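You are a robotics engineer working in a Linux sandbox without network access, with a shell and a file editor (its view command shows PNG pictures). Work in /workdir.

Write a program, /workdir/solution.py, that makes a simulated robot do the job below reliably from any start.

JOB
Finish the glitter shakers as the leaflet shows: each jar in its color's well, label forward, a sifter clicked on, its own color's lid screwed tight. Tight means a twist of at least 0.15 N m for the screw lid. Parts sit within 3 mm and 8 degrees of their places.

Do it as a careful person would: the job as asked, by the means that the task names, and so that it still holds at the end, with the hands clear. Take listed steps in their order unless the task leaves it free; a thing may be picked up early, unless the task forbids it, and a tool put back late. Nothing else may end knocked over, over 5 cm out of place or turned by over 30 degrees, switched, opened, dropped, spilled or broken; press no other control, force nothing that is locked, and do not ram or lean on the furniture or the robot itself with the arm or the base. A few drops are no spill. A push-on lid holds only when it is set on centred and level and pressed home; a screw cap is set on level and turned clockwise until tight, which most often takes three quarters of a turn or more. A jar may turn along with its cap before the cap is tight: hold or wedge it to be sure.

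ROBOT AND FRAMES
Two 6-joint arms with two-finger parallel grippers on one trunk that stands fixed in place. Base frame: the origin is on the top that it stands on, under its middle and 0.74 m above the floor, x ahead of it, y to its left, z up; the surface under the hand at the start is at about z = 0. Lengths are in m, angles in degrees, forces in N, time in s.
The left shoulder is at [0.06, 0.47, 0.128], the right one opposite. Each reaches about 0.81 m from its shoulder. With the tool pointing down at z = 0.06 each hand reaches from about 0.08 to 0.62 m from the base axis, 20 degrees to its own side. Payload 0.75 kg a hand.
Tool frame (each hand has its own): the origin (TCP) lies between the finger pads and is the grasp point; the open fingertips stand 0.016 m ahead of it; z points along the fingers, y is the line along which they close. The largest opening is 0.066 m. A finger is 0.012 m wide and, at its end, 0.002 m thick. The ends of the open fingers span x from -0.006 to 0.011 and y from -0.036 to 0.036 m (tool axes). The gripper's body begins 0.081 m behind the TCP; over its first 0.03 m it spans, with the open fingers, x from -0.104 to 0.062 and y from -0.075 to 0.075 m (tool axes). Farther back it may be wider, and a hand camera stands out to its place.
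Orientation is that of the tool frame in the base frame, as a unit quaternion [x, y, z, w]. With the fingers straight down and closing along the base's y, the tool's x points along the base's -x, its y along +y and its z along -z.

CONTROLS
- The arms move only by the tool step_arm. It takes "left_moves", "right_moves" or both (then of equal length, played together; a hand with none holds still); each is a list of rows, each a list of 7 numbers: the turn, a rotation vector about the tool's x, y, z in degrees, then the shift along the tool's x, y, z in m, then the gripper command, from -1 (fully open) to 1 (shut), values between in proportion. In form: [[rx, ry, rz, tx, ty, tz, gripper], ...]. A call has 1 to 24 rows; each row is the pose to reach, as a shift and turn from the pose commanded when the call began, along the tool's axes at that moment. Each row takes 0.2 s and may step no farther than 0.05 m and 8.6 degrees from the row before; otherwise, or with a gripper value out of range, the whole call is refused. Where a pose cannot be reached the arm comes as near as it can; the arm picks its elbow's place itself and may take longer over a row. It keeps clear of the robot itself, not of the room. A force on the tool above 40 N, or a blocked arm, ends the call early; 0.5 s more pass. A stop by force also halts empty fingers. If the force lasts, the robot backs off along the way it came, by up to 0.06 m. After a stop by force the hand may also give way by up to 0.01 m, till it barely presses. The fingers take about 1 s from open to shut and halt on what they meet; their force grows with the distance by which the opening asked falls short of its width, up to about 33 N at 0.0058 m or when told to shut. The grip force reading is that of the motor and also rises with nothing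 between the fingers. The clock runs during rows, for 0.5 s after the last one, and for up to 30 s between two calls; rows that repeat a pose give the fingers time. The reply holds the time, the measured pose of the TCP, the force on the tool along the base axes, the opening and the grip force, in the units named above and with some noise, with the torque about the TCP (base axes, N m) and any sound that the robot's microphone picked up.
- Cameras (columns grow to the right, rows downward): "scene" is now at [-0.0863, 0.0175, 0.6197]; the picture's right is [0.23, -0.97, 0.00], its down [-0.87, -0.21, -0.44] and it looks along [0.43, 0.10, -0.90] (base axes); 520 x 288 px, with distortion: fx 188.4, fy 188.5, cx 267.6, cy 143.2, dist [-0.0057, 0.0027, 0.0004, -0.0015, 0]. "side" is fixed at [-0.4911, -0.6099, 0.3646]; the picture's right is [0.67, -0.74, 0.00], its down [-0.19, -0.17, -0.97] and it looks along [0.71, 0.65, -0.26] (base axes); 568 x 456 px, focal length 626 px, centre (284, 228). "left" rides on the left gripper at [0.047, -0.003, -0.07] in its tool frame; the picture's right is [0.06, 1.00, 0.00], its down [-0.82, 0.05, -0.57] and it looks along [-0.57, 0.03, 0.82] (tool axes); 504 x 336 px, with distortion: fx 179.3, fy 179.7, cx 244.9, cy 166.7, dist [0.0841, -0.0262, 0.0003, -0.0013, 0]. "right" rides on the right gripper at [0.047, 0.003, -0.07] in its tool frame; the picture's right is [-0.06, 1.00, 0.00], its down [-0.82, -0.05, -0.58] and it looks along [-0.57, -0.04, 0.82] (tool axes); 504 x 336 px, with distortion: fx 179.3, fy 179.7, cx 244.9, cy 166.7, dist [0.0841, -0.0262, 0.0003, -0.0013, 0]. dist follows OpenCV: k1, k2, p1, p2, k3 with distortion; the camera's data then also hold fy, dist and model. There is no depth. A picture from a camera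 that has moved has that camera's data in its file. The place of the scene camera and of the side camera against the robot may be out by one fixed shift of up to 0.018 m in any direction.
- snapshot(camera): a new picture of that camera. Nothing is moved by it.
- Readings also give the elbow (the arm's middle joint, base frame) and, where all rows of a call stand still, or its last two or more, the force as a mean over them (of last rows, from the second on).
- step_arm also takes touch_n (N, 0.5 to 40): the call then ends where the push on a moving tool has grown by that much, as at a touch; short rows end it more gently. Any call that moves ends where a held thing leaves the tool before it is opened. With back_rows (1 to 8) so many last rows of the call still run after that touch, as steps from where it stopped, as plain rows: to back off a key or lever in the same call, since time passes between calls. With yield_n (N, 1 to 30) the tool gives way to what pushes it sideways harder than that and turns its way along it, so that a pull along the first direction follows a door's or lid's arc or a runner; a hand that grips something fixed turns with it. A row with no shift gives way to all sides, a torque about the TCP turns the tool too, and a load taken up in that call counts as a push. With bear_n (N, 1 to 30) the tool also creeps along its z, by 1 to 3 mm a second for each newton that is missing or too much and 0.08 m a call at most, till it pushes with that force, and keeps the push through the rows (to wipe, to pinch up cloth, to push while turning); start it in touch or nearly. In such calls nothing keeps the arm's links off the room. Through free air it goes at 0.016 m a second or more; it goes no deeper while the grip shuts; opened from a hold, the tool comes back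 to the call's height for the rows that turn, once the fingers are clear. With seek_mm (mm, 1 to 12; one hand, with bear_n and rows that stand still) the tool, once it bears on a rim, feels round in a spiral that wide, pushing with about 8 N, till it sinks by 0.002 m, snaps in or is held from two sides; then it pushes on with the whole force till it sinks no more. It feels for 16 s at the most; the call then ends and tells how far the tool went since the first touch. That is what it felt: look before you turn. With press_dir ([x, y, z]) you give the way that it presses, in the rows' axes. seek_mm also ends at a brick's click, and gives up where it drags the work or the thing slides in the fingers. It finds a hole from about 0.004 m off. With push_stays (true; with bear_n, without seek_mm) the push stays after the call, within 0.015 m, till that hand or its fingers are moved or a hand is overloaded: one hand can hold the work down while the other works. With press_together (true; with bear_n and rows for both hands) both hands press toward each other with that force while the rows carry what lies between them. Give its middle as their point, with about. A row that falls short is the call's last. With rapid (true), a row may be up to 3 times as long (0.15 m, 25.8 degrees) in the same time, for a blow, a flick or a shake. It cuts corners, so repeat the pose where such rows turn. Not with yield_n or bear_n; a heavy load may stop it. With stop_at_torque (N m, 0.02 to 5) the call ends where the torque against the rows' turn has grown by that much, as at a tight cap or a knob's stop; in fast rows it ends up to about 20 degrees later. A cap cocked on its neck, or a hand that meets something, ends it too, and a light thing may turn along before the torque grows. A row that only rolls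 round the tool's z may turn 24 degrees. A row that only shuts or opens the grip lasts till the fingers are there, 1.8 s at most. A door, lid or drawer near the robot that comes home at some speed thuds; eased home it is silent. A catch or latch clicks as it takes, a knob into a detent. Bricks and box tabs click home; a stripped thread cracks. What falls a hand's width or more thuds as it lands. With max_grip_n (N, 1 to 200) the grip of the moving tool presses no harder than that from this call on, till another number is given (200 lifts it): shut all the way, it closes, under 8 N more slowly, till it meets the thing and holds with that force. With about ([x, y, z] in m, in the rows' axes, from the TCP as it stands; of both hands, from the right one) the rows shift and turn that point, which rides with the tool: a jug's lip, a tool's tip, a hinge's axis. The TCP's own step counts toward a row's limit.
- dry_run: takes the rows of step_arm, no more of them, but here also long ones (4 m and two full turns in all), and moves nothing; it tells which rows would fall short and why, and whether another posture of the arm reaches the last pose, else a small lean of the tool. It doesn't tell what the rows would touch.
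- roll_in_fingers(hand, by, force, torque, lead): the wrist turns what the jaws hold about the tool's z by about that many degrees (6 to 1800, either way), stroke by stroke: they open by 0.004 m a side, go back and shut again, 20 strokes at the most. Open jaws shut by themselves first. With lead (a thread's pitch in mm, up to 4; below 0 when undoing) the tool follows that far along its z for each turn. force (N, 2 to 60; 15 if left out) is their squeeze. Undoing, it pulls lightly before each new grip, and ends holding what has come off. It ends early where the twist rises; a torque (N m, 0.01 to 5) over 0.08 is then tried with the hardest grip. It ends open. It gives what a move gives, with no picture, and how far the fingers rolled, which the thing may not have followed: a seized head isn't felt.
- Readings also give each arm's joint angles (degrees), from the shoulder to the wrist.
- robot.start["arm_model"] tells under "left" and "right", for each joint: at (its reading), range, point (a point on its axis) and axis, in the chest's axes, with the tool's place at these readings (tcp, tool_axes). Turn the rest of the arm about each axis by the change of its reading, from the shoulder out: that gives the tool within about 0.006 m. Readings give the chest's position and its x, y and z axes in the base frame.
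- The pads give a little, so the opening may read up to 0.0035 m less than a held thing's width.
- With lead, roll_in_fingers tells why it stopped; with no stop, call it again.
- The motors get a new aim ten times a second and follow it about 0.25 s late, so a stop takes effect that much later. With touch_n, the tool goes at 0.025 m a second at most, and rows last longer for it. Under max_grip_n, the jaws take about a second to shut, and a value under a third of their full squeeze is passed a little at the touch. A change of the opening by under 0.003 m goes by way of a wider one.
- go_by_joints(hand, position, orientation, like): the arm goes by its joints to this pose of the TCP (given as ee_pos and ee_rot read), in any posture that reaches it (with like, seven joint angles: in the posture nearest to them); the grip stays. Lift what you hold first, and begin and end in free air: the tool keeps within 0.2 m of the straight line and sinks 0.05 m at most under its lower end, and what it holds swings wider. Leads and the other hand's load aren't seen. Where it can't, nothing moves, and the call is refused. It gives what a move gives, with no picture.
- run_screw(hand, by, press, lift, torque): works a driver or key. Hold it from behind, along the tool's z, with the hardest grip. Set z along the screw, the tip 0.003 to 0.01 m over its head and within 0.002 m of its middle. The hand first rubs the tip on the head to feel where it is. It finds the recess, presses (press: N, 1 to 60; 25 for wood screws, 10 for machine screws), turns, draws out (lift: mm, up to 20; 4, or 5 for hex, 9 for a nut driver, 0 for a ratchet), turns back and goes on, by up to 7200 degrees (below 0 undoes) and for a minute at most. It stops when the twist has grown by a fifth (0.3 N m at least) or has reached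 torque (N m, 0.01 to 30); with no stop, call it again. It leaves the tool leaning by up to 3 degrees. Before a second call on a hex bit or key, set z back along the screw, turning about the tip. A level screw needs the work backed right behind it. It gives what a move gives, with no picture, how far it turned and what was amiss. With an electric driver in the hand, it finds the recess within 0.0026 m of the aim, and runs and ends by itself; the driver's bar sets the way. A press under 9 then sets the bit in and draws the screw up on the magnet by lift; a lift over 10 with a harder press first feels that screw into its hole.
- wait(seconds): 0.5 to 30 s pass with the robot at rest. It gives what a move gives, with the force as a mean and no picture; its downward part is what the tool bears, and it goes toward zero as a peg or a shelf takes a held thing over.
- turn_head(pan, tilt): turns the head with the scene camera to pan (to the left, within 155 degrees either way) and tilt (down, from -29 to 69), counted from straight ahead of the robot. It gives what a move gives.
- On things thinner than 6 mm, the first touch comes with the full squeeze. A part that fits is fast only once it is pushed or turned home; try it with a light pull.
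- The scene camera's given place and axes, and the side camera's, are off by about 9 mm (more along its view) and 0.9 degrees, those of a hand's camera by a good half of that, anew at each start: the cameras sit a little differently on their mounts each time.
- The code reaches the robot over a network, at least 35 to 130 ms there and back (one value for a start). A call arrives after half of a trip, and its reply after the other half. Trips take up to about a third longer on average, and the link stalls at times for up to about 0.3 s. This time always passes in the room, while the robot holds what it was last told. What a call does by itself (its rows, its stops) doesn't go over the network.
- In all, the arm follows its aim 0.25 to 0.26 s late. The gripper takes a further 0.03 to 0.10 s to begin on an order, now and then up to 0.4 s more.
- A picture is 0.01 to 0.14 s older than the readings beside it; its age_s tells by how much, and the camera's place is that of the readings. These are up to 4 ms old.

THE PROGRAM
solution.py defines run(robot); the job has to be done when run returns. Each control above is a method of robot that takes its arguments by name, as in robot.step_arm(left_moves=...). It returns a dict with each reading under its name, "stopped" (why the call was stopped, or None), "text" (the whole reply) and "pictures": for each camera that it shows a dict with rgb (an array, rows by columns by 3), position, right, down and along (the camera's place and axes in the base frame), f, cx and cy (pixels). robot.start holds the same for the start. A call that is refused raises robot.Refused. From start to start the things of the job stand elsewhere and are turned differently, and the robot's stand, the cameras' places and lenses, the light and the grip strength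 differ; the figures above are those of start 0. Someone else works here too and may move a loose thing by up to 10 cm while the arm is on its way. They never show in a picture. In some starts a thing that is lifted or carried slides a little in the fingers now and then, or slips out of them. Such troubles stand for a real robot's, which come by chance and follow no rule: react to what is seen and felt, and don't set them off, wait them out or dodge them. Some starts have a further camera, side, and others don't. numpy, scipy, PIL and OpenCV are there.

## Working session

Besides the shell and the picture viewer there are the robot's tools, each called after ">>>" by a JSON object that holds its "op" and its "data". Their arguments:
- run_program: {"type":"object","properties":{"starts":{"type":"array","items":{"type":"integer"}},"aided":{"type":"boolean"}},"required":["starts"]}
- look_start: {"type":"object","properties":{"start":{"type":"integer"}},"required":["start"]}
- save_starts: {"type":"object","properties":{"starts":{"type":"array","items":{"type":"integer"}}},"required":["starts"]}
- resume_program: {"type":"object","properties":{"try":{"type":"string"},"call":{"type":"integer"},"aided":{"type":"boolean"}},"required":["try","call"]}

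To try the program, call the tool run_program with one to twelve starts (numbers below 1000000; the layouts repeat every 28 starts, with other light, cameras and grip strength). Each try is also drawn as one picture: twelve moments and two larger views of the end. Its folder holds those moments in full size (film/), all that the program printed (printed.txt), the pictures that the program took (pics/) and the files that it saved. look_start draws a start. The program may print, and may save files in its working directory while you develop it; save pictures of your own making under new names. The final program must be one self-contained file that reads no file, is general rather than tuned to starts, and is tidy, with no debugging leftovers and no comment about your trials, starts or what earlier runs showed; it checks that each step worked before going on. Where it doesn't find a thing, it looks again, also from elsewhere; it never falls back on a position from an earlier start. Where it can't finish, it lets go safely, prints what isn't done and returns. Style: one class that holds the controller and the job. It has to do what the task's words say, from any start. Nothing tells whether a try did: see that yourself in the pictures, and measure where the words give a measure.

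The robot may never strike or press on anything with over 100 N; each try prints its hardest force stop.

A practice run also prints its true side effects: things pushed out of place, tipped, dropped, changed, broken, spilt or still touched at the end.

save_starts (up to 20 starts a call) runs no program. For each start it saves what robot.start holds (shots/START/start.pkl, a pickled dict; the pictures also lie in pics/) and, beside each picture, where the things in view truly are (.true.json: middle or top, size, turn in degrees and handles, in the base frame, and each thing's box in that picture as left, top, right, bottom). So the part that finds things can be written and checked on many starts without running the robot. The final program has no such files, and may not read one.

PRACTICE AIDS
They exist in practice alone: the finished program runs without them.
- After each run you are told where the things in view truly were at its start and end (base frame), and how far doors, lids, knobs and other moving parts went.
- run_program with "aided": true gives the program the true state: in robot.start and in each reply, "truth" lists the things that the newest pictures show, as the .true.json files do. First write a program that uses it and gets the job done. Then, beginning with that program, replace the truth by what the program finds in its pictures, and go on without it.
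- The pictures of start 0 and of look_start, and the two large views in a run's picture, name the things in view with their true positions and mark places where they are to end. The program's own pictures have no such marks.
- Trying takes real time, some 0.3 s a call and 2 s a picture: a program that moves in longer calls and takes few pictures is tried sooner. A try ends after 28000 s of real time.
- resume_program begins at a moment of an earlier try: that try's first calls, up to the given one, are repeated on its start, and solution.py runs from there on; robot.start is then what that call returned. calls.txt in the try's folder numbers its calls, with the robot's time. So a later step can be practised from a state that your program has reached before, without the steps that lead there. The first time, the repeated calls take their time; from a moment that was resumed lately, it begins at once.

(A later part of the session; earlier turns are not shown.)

View /workdir/tmp/m0.png

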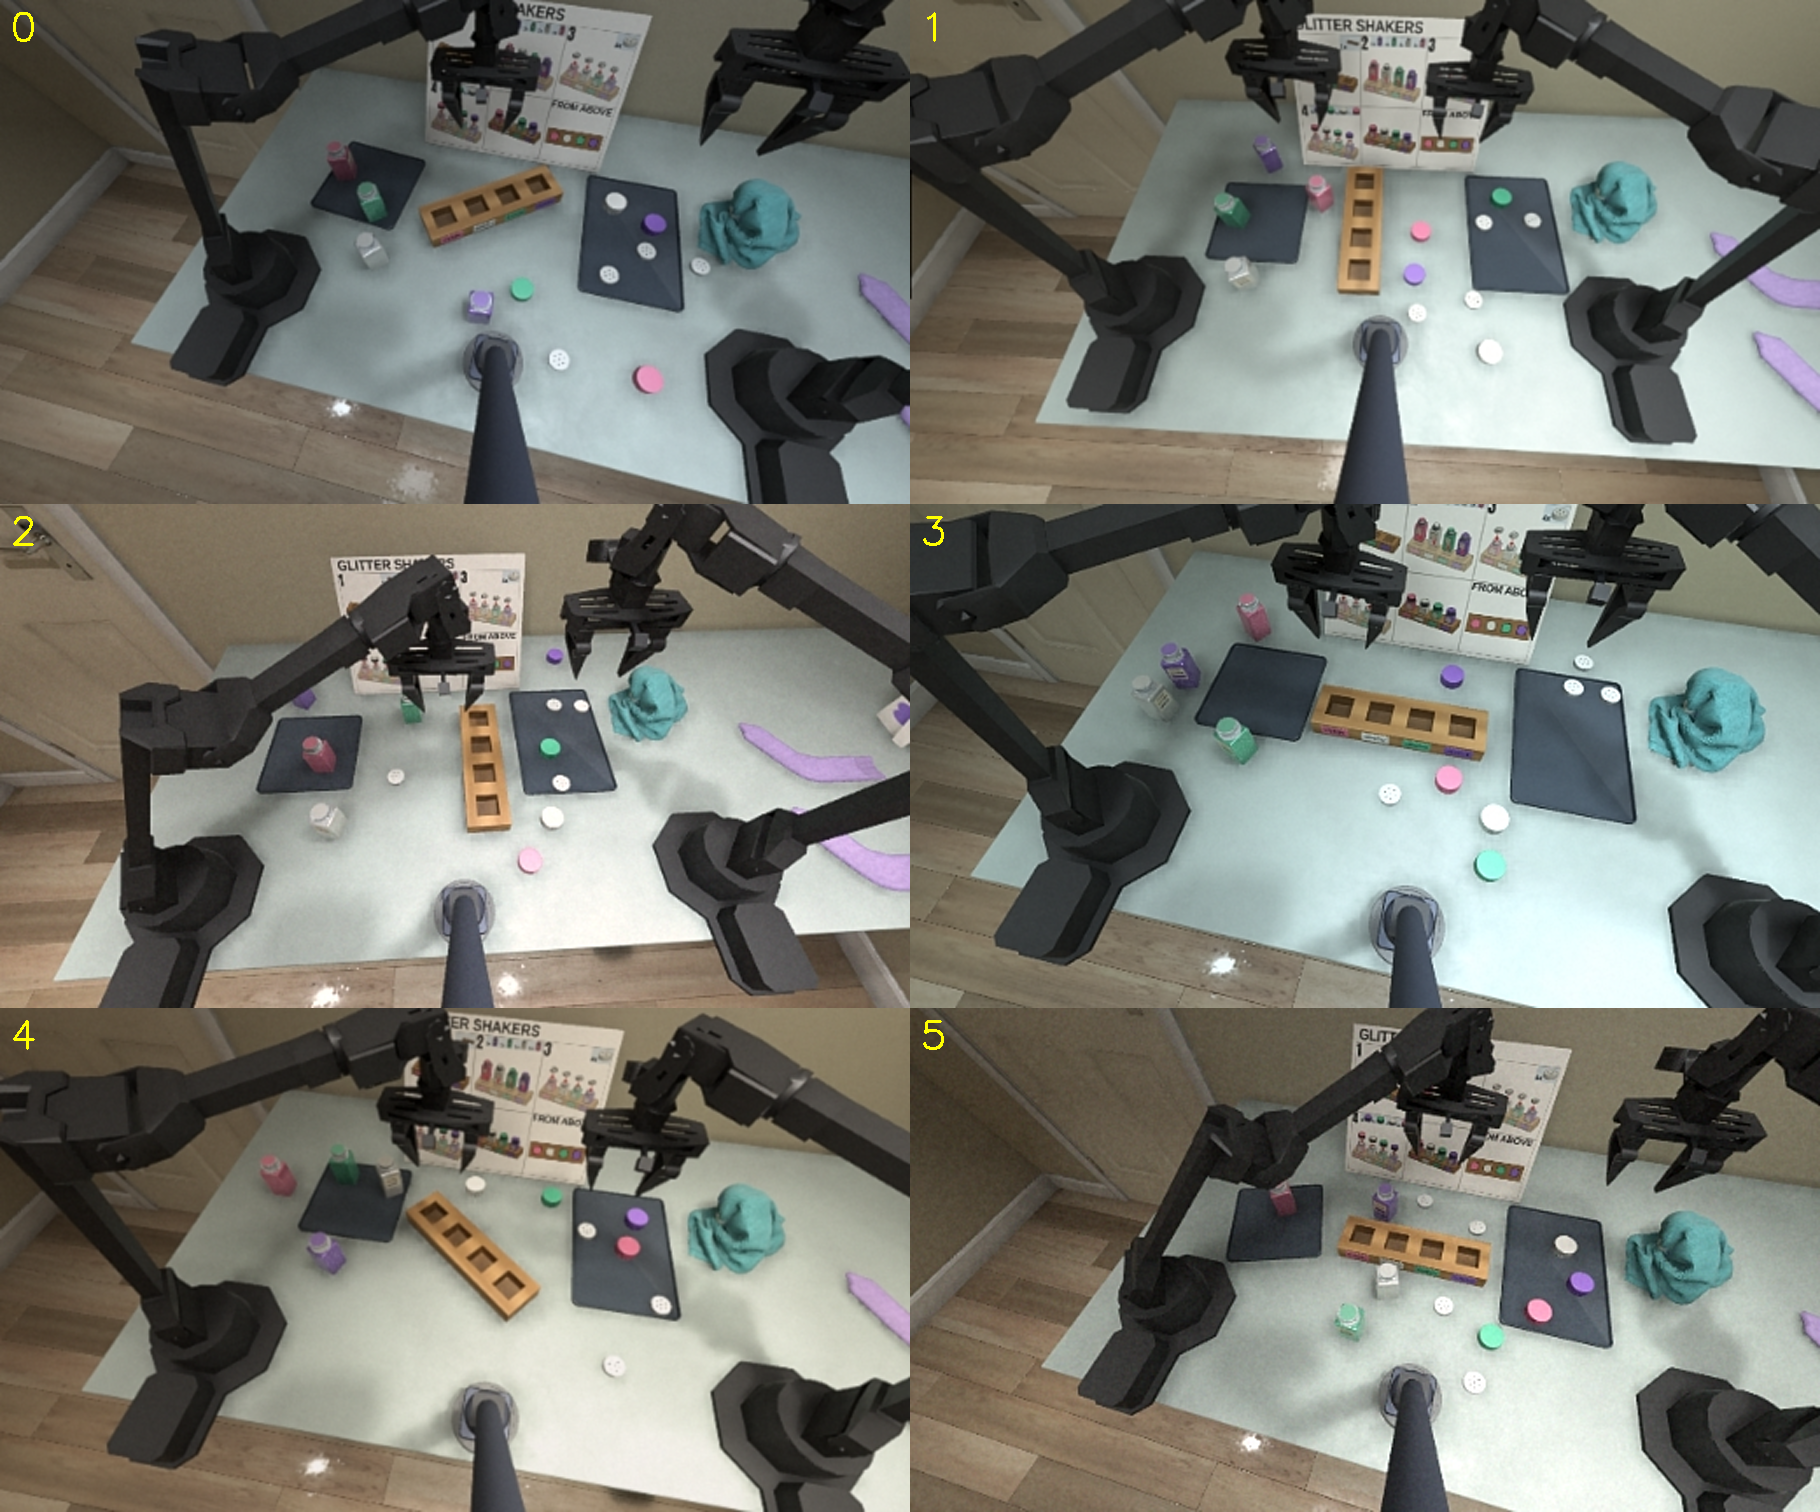

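View /workdir/tmp/m1.png

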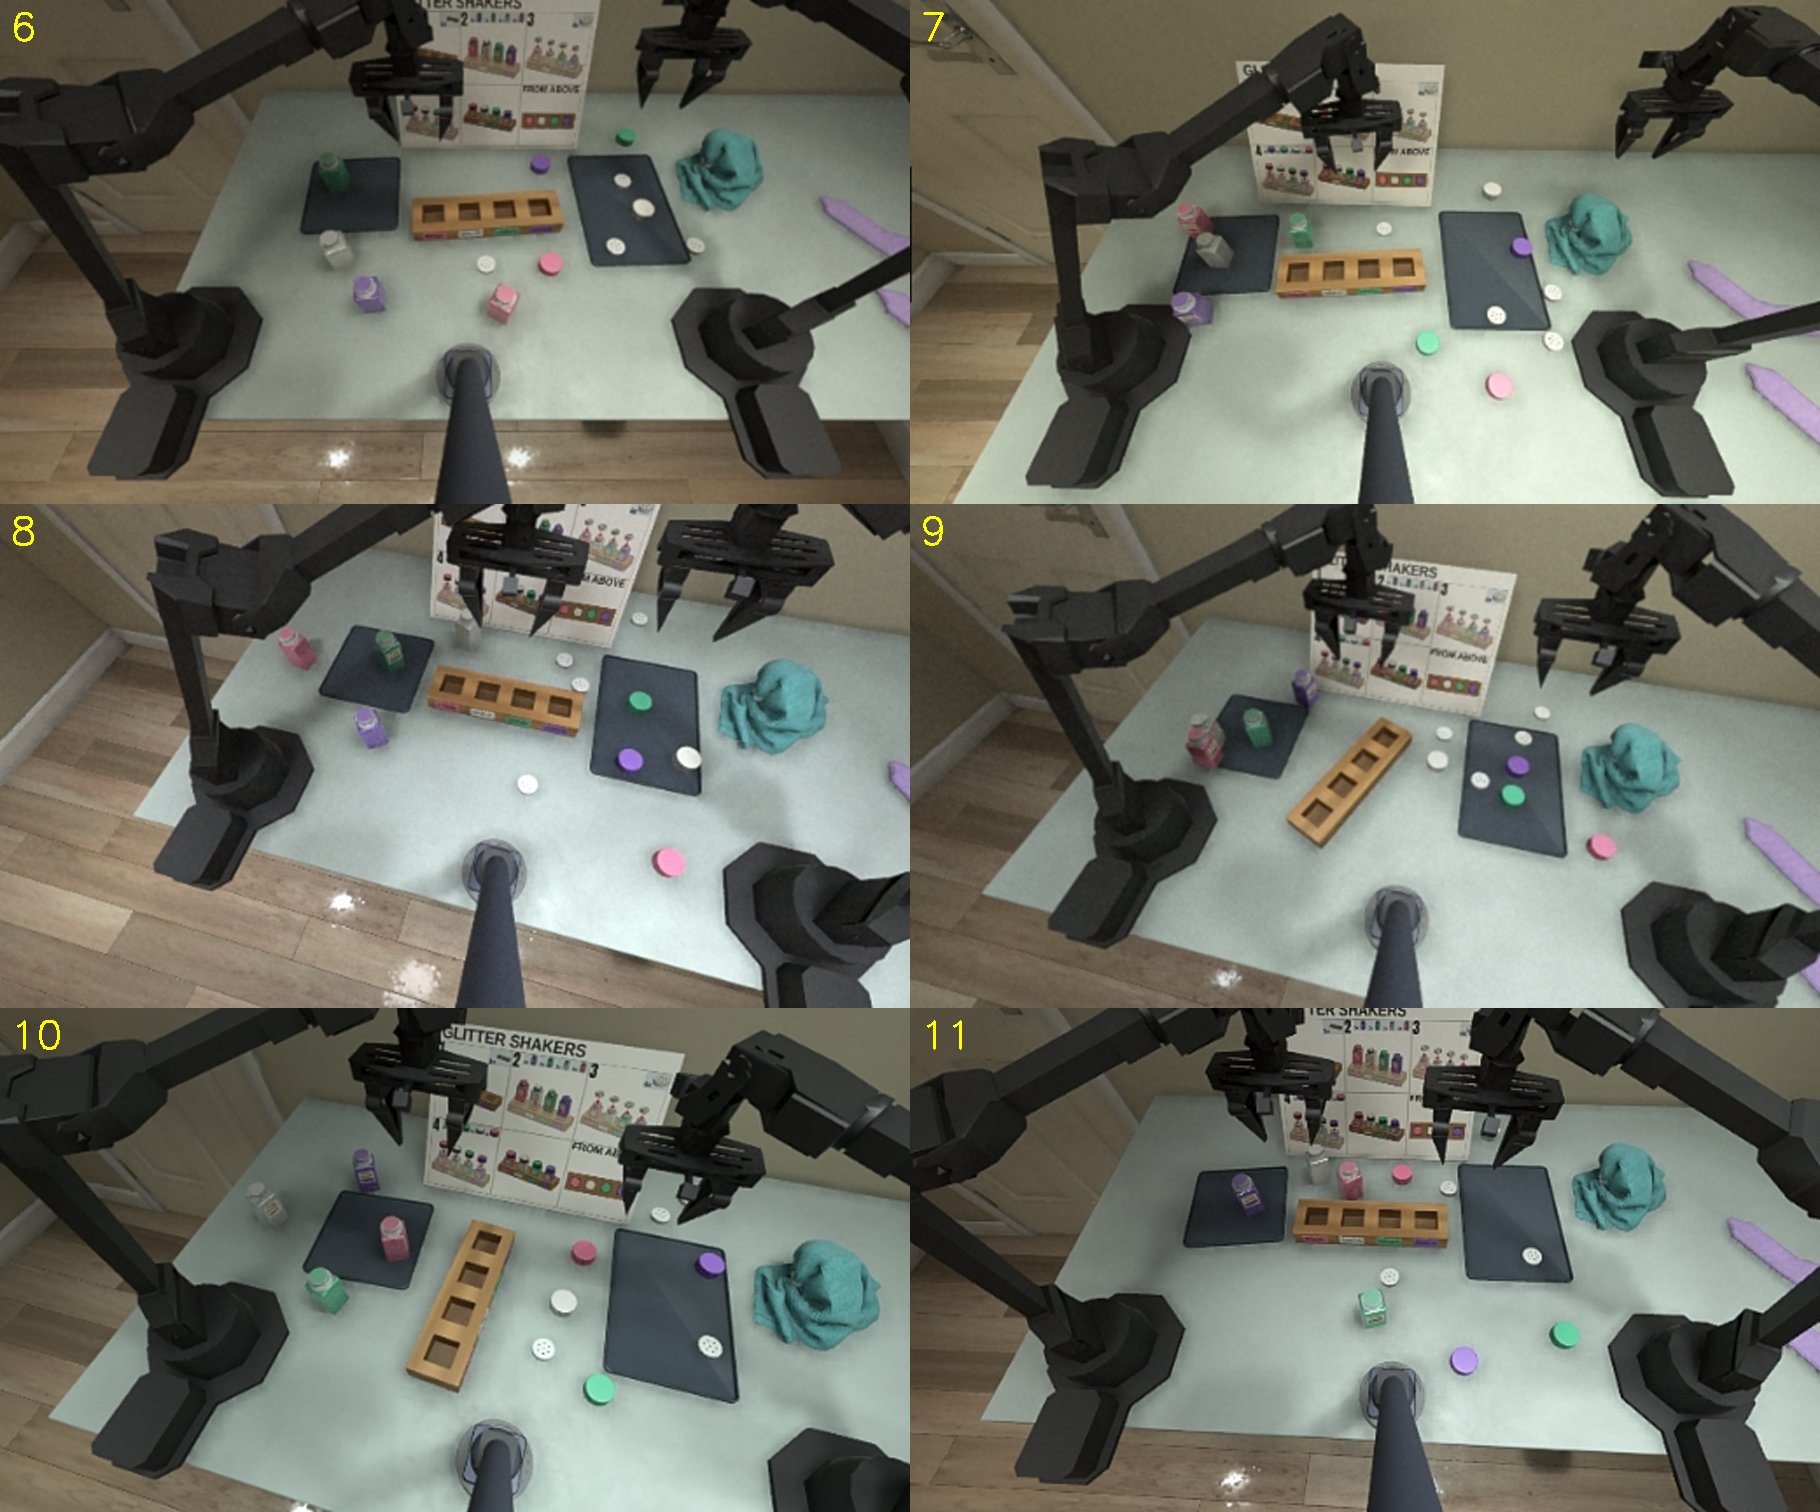

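View /workdir/tmp/m2.png

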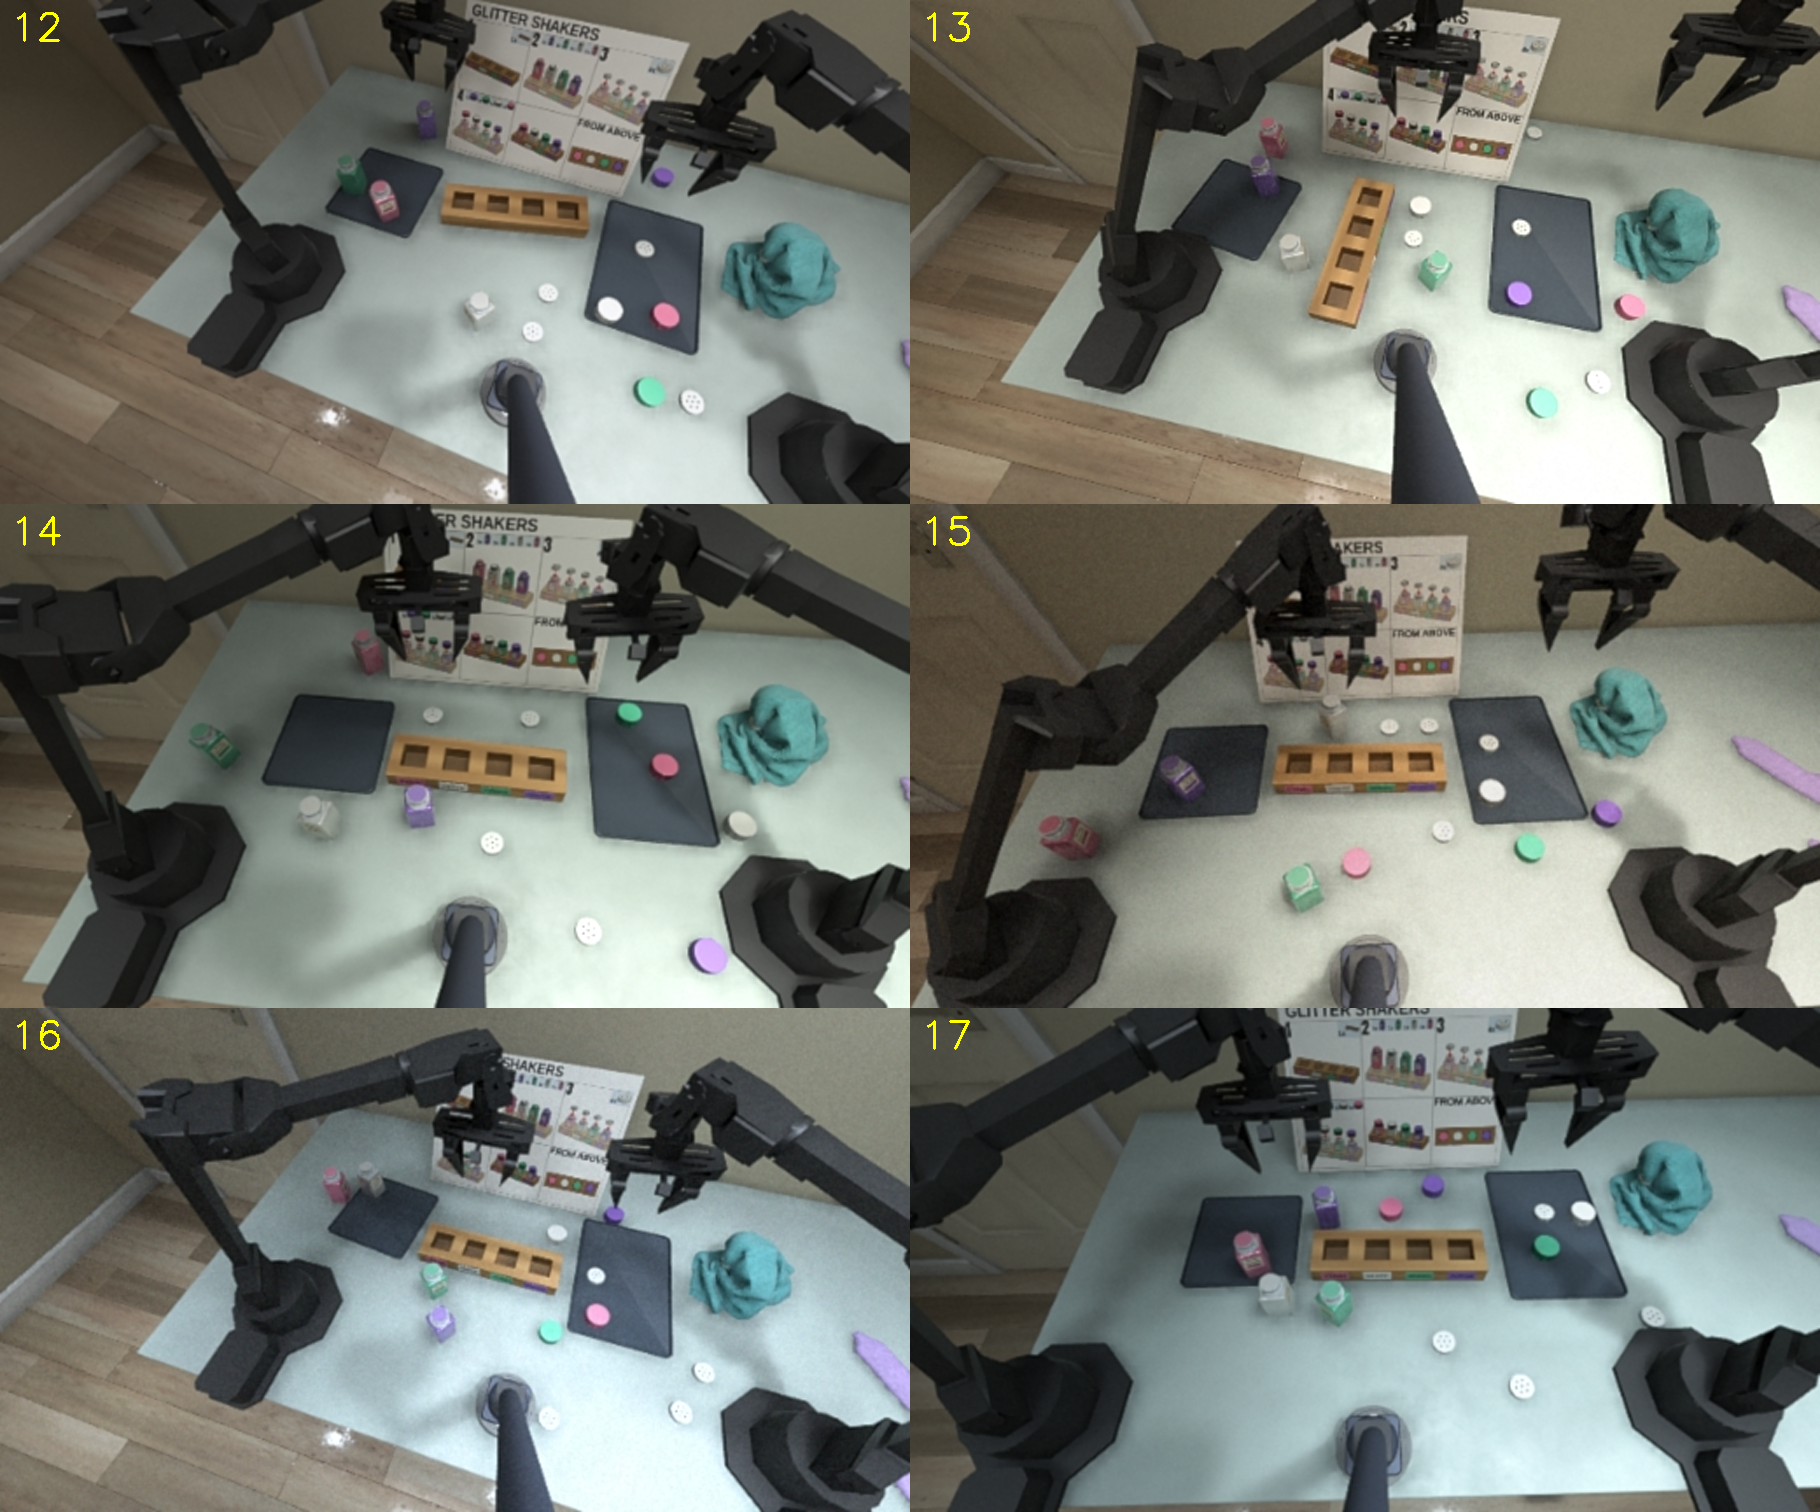

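View /workdir/tmp/m3.png

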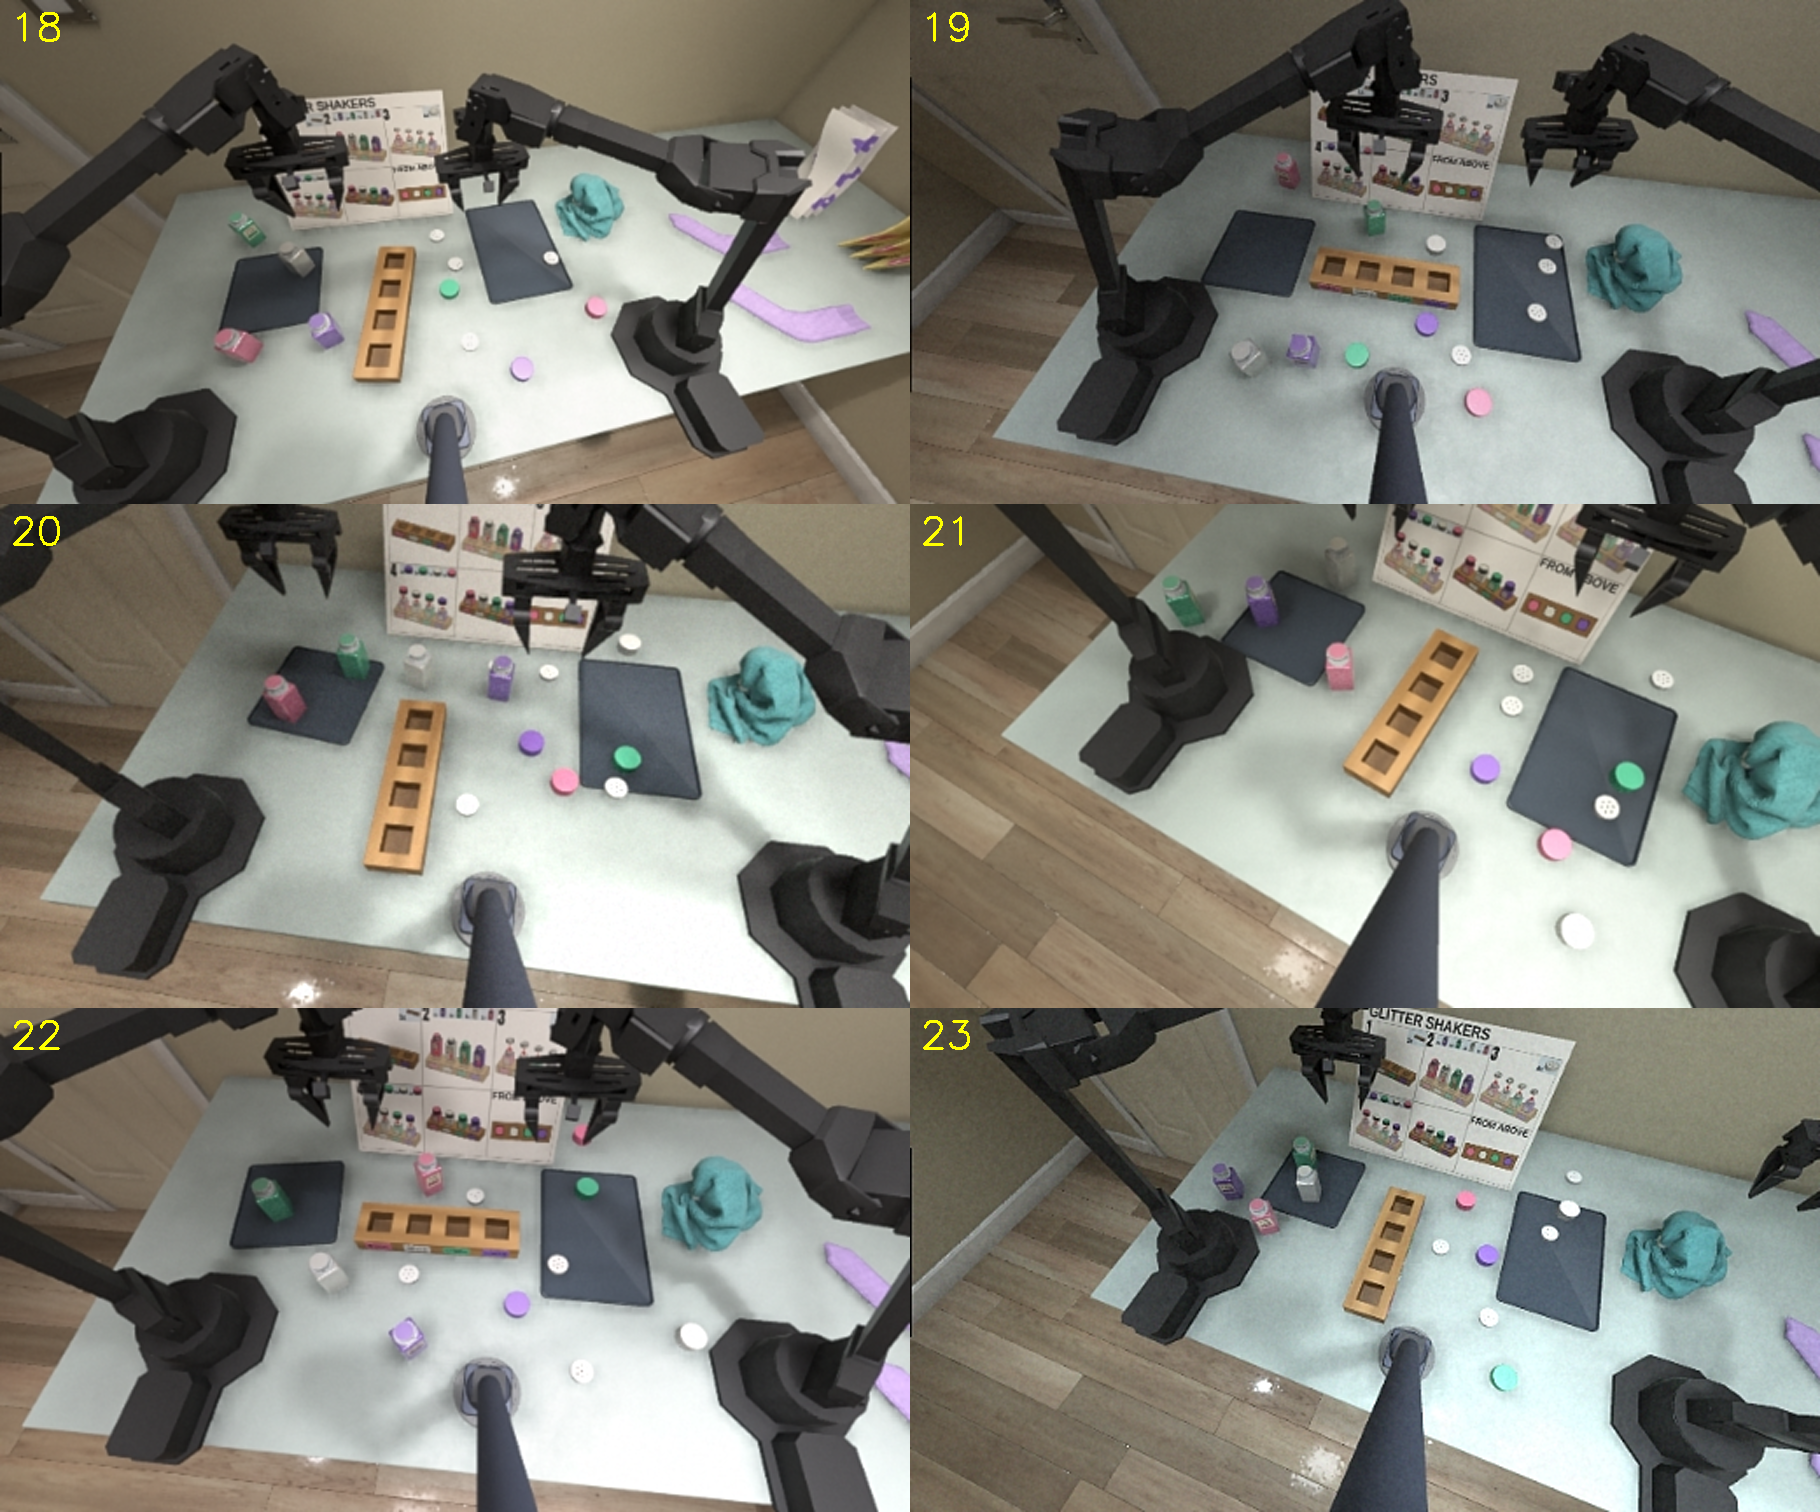

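```bash
cd /workdir; python3 -c "
import cv2,numpy as np,pickle
ims=[]
for i in (1,2,5,9,12,20):
    ims.append(np.hstack([cv2.imread(f'shots/{i}/pics/000_{c}.png') [:336,:504] if False else cv2.resize(cv2.imread(f'shots/{i}/pics/000_{c}.png'),(504,336)) for c in ('left','right')]))
cv2.imwrite('tmp/a.png',np.vstack([np.hstack(ims[j:j+2]) for j in (0,2,4)]))
for i in range(28):
    s=pickle.load(open(f'shots/{i}/start.pkl','rb'))
    print(i,[(c,p['rgb'].shape[:2],p['f'],p['cx'],p['cy'],np.round(p.get('dist',[0,0])[:2],3).tolist()) for c,p in s['pictures'].items() if c!='side'], s['pictures']['scene']['position'])
"
```

```text
0 [('scene', (288, 520), 188.4, 267.6, 143.2, [-0.006, 0.003]), ('right', (336, 504), 179.3, 244.9, 166.7, [0.084, -0.026]), ('left', (336, 504), 179.3, 244.9, 166.7, [0.084, -0.026])] [-0.0863  0.0175  0.6197]
1 [('scene', (288, 520), 178.7, 267.6, 143.2, [-0.006, 0.003]), ('right', (336, 504), 179.3, 244.9, 166.7, [0.084, -0.026]), ('left', (336, 504), 179.3, 244.9, 166.7, [0.084, -0.026])] [-0.0865  0.0041  0.6181]
2 [('scene', (288, 520), 188.9, 267.6, 143.2, [-0.006, 0.003]), ('right', (336, 504), 179.3, 244.9, 166.7, [0.084, -0.026]), ('left', (336, 504), 179.3, 244.9, 166.7, [0.084, -0.026])] [-0.0729 -0.0043  0.6298]
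3 [('scene', (288, 520), 226.5, 267.6, 143.2, [-0.006, 0.003]), ('right', (336, 504), 179.3, 244.9, 166.7, [0.084, -0.026]), ('left', (336, 504), 179.3, 244.9, 166.7, [0.084, -0.026])] [-0.0804  0.0166  0.6242]
4 [('scene', (288, 520), 205.0, 267.6, 143.2, [-0.006, 0.003]), ('right', (336, 504), 179.3, 244.9, 166.7, [0.084, -0.026]), ('left', (336, 504), 179.3, 244.9, 166.7, [0.084, -0.026])] [-0.0781  0.0138  0.6259]
5 [('scene', (288, 520), 190.9, 267.6, 143.2, [-0.006, 0.003]), ('right', (336, 504), 179.3, 244.9, 166.7, [0.084, -0.026]), ('left', (336, 504), 179.3, 244.9, 166.7, [0.084, -0.026])] [-0.0787  0.0201  0.6264]
6 [('scene', (288, 520), 193.9, 267.6, 143.2, [-0.006, 0.003]), ('right', (336, 504), 179.3, 244.9, 166.7, [0.084, -0.026]), ('left', (336, 504), 179.3, 244.9, 166.7, [0.084, -0.026])] [-0.0801  0.0008  0.6231]
7 [('scene', (288, 520), 180.9, 267.6, 143.2, [-0.006, 0.003]), ('right', (336, 504), 179.3, 244.9, 166.7, [0.084, -0.026]), ('left', (336, 504), 179.3, 244.9, 166.7, [0.084, -0.026])] [-0.0752  0.0013  0.6274]
8 [('scene', (288, 520), 197.4, 267.6, 143.2, [-0.006, 0.003]), ('right', (336, 504), 179.3, 244.9, 166.7, [0.084, -0.026]), ('left', (336, 504), 179.3, 244.9, 166.7, [0.084, -0.026])] [-0.0857  0.0187  0.6203]
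9 [('scene', (288, 520), 199.2, 267.6, 143.2, [-0.006, 0.003]), ('right', (336, 504), 179.3, 244.9, 166.7, [0.084, -0.026]), ('left', (336, 504), 179.3, 244.9, 166.7, [0.084, -0.026])] [-0.0751  0.0192  0.6297]
10 [('scene', (288, 520), 232.0, 267.6, 143.2, [-0.006, 0.003]), ('right', (336, 504), 179.3, 244.9, 166.7, [0.084, -0.026]), ('left', (336, 504), 179.3, 244.9, 166.7, [0.084, -0.026])] [-0.0762  0.0222  0.6293]
11 [('scene', (288, 520), 210.8, 267.6, 143.2, [-0.006, 0.003]), ('right', (336, 504), 179.3, 244.9, 166.7, [0.084, -0.026]), ('left', (336, 504), 179.3, 244.9, 166.7, [0.084, -0.026])] [-0.079   0.0026  0.624 ]
12 [('scene', (288, 520), 199.3, 267.6, 143.2, [-0.006, 0.003]), ('right', (336, 504), 179.3, 244.9, 166.7, [0.084, -0.026]), ('left', (336, 504), 179.3, 244.9, 166.7, [0.084, -0.026])] [-0.0839  0.029   0.6244]
13 [('scene', (288, 520), 197.6, 267.6, 143.2, [-0.006, 0.003]), ('right', (336, 504), 179.3, 244.9, 166.7, [0.084, -0.026]), ('left', (336, 504), 179.3, 244.9, 166.7, [0.084, -0.026])] [-0.085   0.0141  0.62  ]
14 [('scene', (288, 520), 230.9, 267.6, 143.2, [-0.006, 0.003]), ('right', (336, 504), 179.3, 244.9, 166.7, [0.084, -0.026]), ('left', (336, 504), 179.3, 244.9, 166.7, [0.084, -0.026])] [-0.0763  0.0081  0.6267]
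15 [('scene', (288, 520), 226.0, 267.6, 143.2, [-0.006, 0.003]), ('right', (336, 504), 179.3, 244.9, 166.7, [0.084, -0.026]), ('left', (336, 504), 179.3, 244.9, 166.7, [0.084, -0.026])] [-0.0701 -0.0048  0.6326]
16 [('scene', (288, 520), 190.0, 267.6, 143.2, [-0.006, 0.003]), ('right', (336, 504), 179.3, 244.9, 166.7, [0.084, -0.026]), ('left', (336, 504), 179.3, 244.9, 166.7, [0.084, -0.026])] [-0.0798  0.0251  0.6267]
17 [('scene', (288, 520), 220.6, 267.6, 143.2, [-0.006, 0.003]), ('right', (336, 504), 179.3, 244.9, 166.7, [0.084, -0.026]), ('left', (336, 504), 179.3, 244.9, 166.7, [0.084, -0.026])] [-0.0753 -0.0021  0.6273]
18 [('scene', (288, 520), 179.6, 267.6, 143.2, [-0.006, 0.003]), ('right', (336, 504), 179.3, 244.9, 166.7, [0.084, -0.026]), ('left', (336, 504), 179.3, 244.9, 166.7, [0.084, -0.026])] [-0.0708 -0.019   0.6338]
19 [('scene', (288, 520), 185.9, 267.6, 143.2, [-0.006, 0.003]), ('right', (336, 504), 179.3, 244.9, 166.7, [0.084, -0.026]), ('left', (336, 504), 179.3, 244.9, 166.7, [0.084, -0.026])] [-0.076   0.0132  0.6276]
20 [('scene', (288, 520), 235.7, 267.6, 143.2, [-0.006, 0.003]), ('right', (336, 504), 179.3, 244.9, 166.7, [0.084, -0.026]), ('left', (336, 504), 179.3, 244.9, 166.7, [0.084, -0.026])] [-0.0796  0.0097  0.624 ]
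21 [('scene', (288, 520), 225.5, 267.6, 143.2, [-0.006, 0.003]), ('right', (336, 504), 179.3, 244.9, 166.7, [0.084, -0.026]), ('left', (336, 504), 179.3, 244.9, 166.7, [0.084, -0.026])] [-0.0983  0.0327  0.6153]
22 [('scene', (288, 520), 206.4, 267.6, 143.2, [-0.006, 0.003]), ('right', (336, 504), 179.3, 244.9, 166.7, [0.084, -0.026]), ('left', (336, 504), 179.3, 244.9, 166.7, [0.084, -0.026])] [-0.0848  0.0074  0.6196]
23 [('scene', (288, 520), 181.1, 267.6, 143.2, [-0.006, 0.003]), ('right', (336, 504), 179.3, 244.9, 166.7, [0.084, -0.026]), ('left', (336, 504), 179.3, 244.9, 166.7, [0.084, -0.026])] [-0.0907  0.0258  0.6183]
24 [('scene', (288, 520), 193.3, 267.6, 143.2, [-0.006, 0.003]), ('right', (336, 504), 179.3, 244.9, 166.7, [0.084, -0.026]), ('left', (336, 504), 179.3, 244.9, 166.7, [0.084, -0.026])] [-0.0704  0.0195  0.6346]
25 [('scene', (288, 520), 231.5, 267.6, 143.2, [-0.006, 0.003]), ('right', (336, 504), 179.3, 244.9, 166.7, [0.084, -0.026]), ('left', (336, 504), 179.3, 244.9, 166.7, [0.084, -0.026])] [-0.0717 -0.0264  0.635 ]
26 [('scene', (288, 520), 182.6, 267.6, 143.2, [-0.006, 0.003]), ('right', (336, 504), 179.3, 244.9, 166.7, [0.084, -0.026]), ('left', (336, 504), 179.3, 244.9, 166.7, [0.084, -0.026])] [-0.0703 -0.0168  0.634 ]
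27 [('scene', (288, 520), 184.1, 267.6, 143.2, [-0.006, 0.003]), ('right', (336, 504), 179.3, 244.9, 166.7, [0.084, -0.026]), ('left', (336, 504), 179.3, 244.9, 166.7, [0.084, -0.026])] [-0.0848  0.0256  0.6226]
```

View /workdir/tmp/a.png

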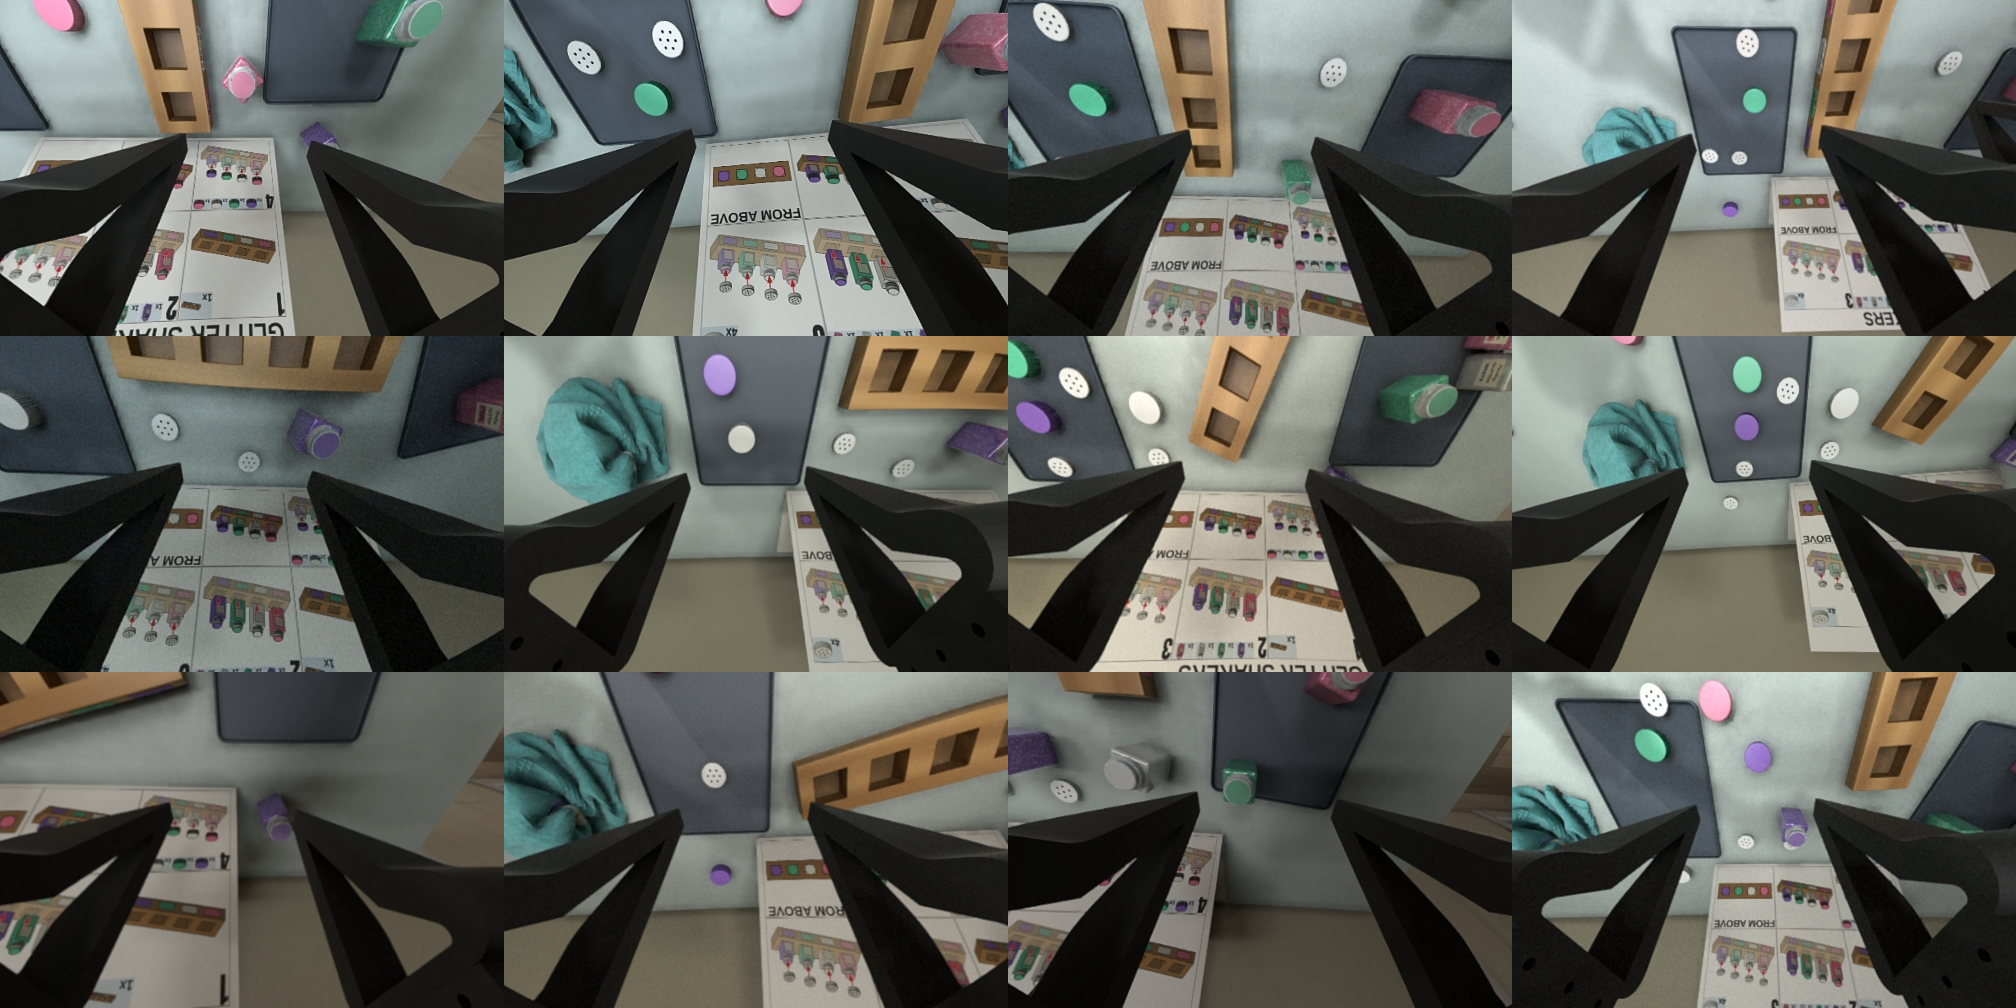

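```bash
cd /workdir; cat > solution.py <<'E'
import numpy as np, time, pickle
from scipy.spatial.transform import Rotation as Ro
def run(robot):
    t0=time.time()
    def show(r,tag):
        print(tag,'wall',round(time.time()-t0,1),list(r['pictures']), r['stopped']); print(r['text'])
    r=robot.step_arm(left_moves=[[0,0,0,0,0.03,0,-1],[0,0,0,0,0.06,0,-1]])
    show(r,'step'); print([k for k in r]); print(r.get('truth'))
    r=robot.snapshot(camera='left'); show(r,'snap'); print([k for k in r]); print(r.get('truth'))
    r=robot.wait(seconds=1); show(r,'wait')
    r=robot.dry_run(left_moves=[[0,0,0,0,0,0.1,-1],[0,0,180,0,0,0.1,-1],[0,0,0,-0.5,0,0.1,-1]]); print(r)
    r=robot.turn_head(pan=0,tilt=60); show(r,'head')
    r=robot.go_by_joints(hand='right',position=[0.25,-0.4,0.2],orientation=[0,1,0,0]); show(r,'gbj')
    for i in range(6):
        r=robot.step_arm(right_moves=[[0,0,0,0.001,0,0,-1]]); print(r['time'],r['right_ee_pos'],r['right_ee_rot'],r['right_joint angles'],r['right_wrist_force'])
    for i in range(12):
        r=robot.step_arm(right_moves=[[0,0,0,-0.001,0,0,-1]]); print(r['time'],r['right_ee_pos'],r['right_ee_rot'],r['right_joint angles'],r['right_wrist_force'])
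    for i in range(10):
        r=robot.step_arm(right_moves=[[0,0,0,0,0,-0.001,-1]]); print(r['time'],r['right_ee_pos'],r['right_ee_rot'],r['right_joint angles'],r['right_wrist_force'])
    for i in range(10):
        r=robot.step_arm(right_moves=[[0,0,0,0,0.001,0,-1]]); print(r['time'],r['right_ee_pos'],r['right_ee_rot'],r['right_joint angles'],r['right_wrist_force'])
    r=robot.wait(seconds=3); show(r,'wait')
E
```

```text
(no output)
```

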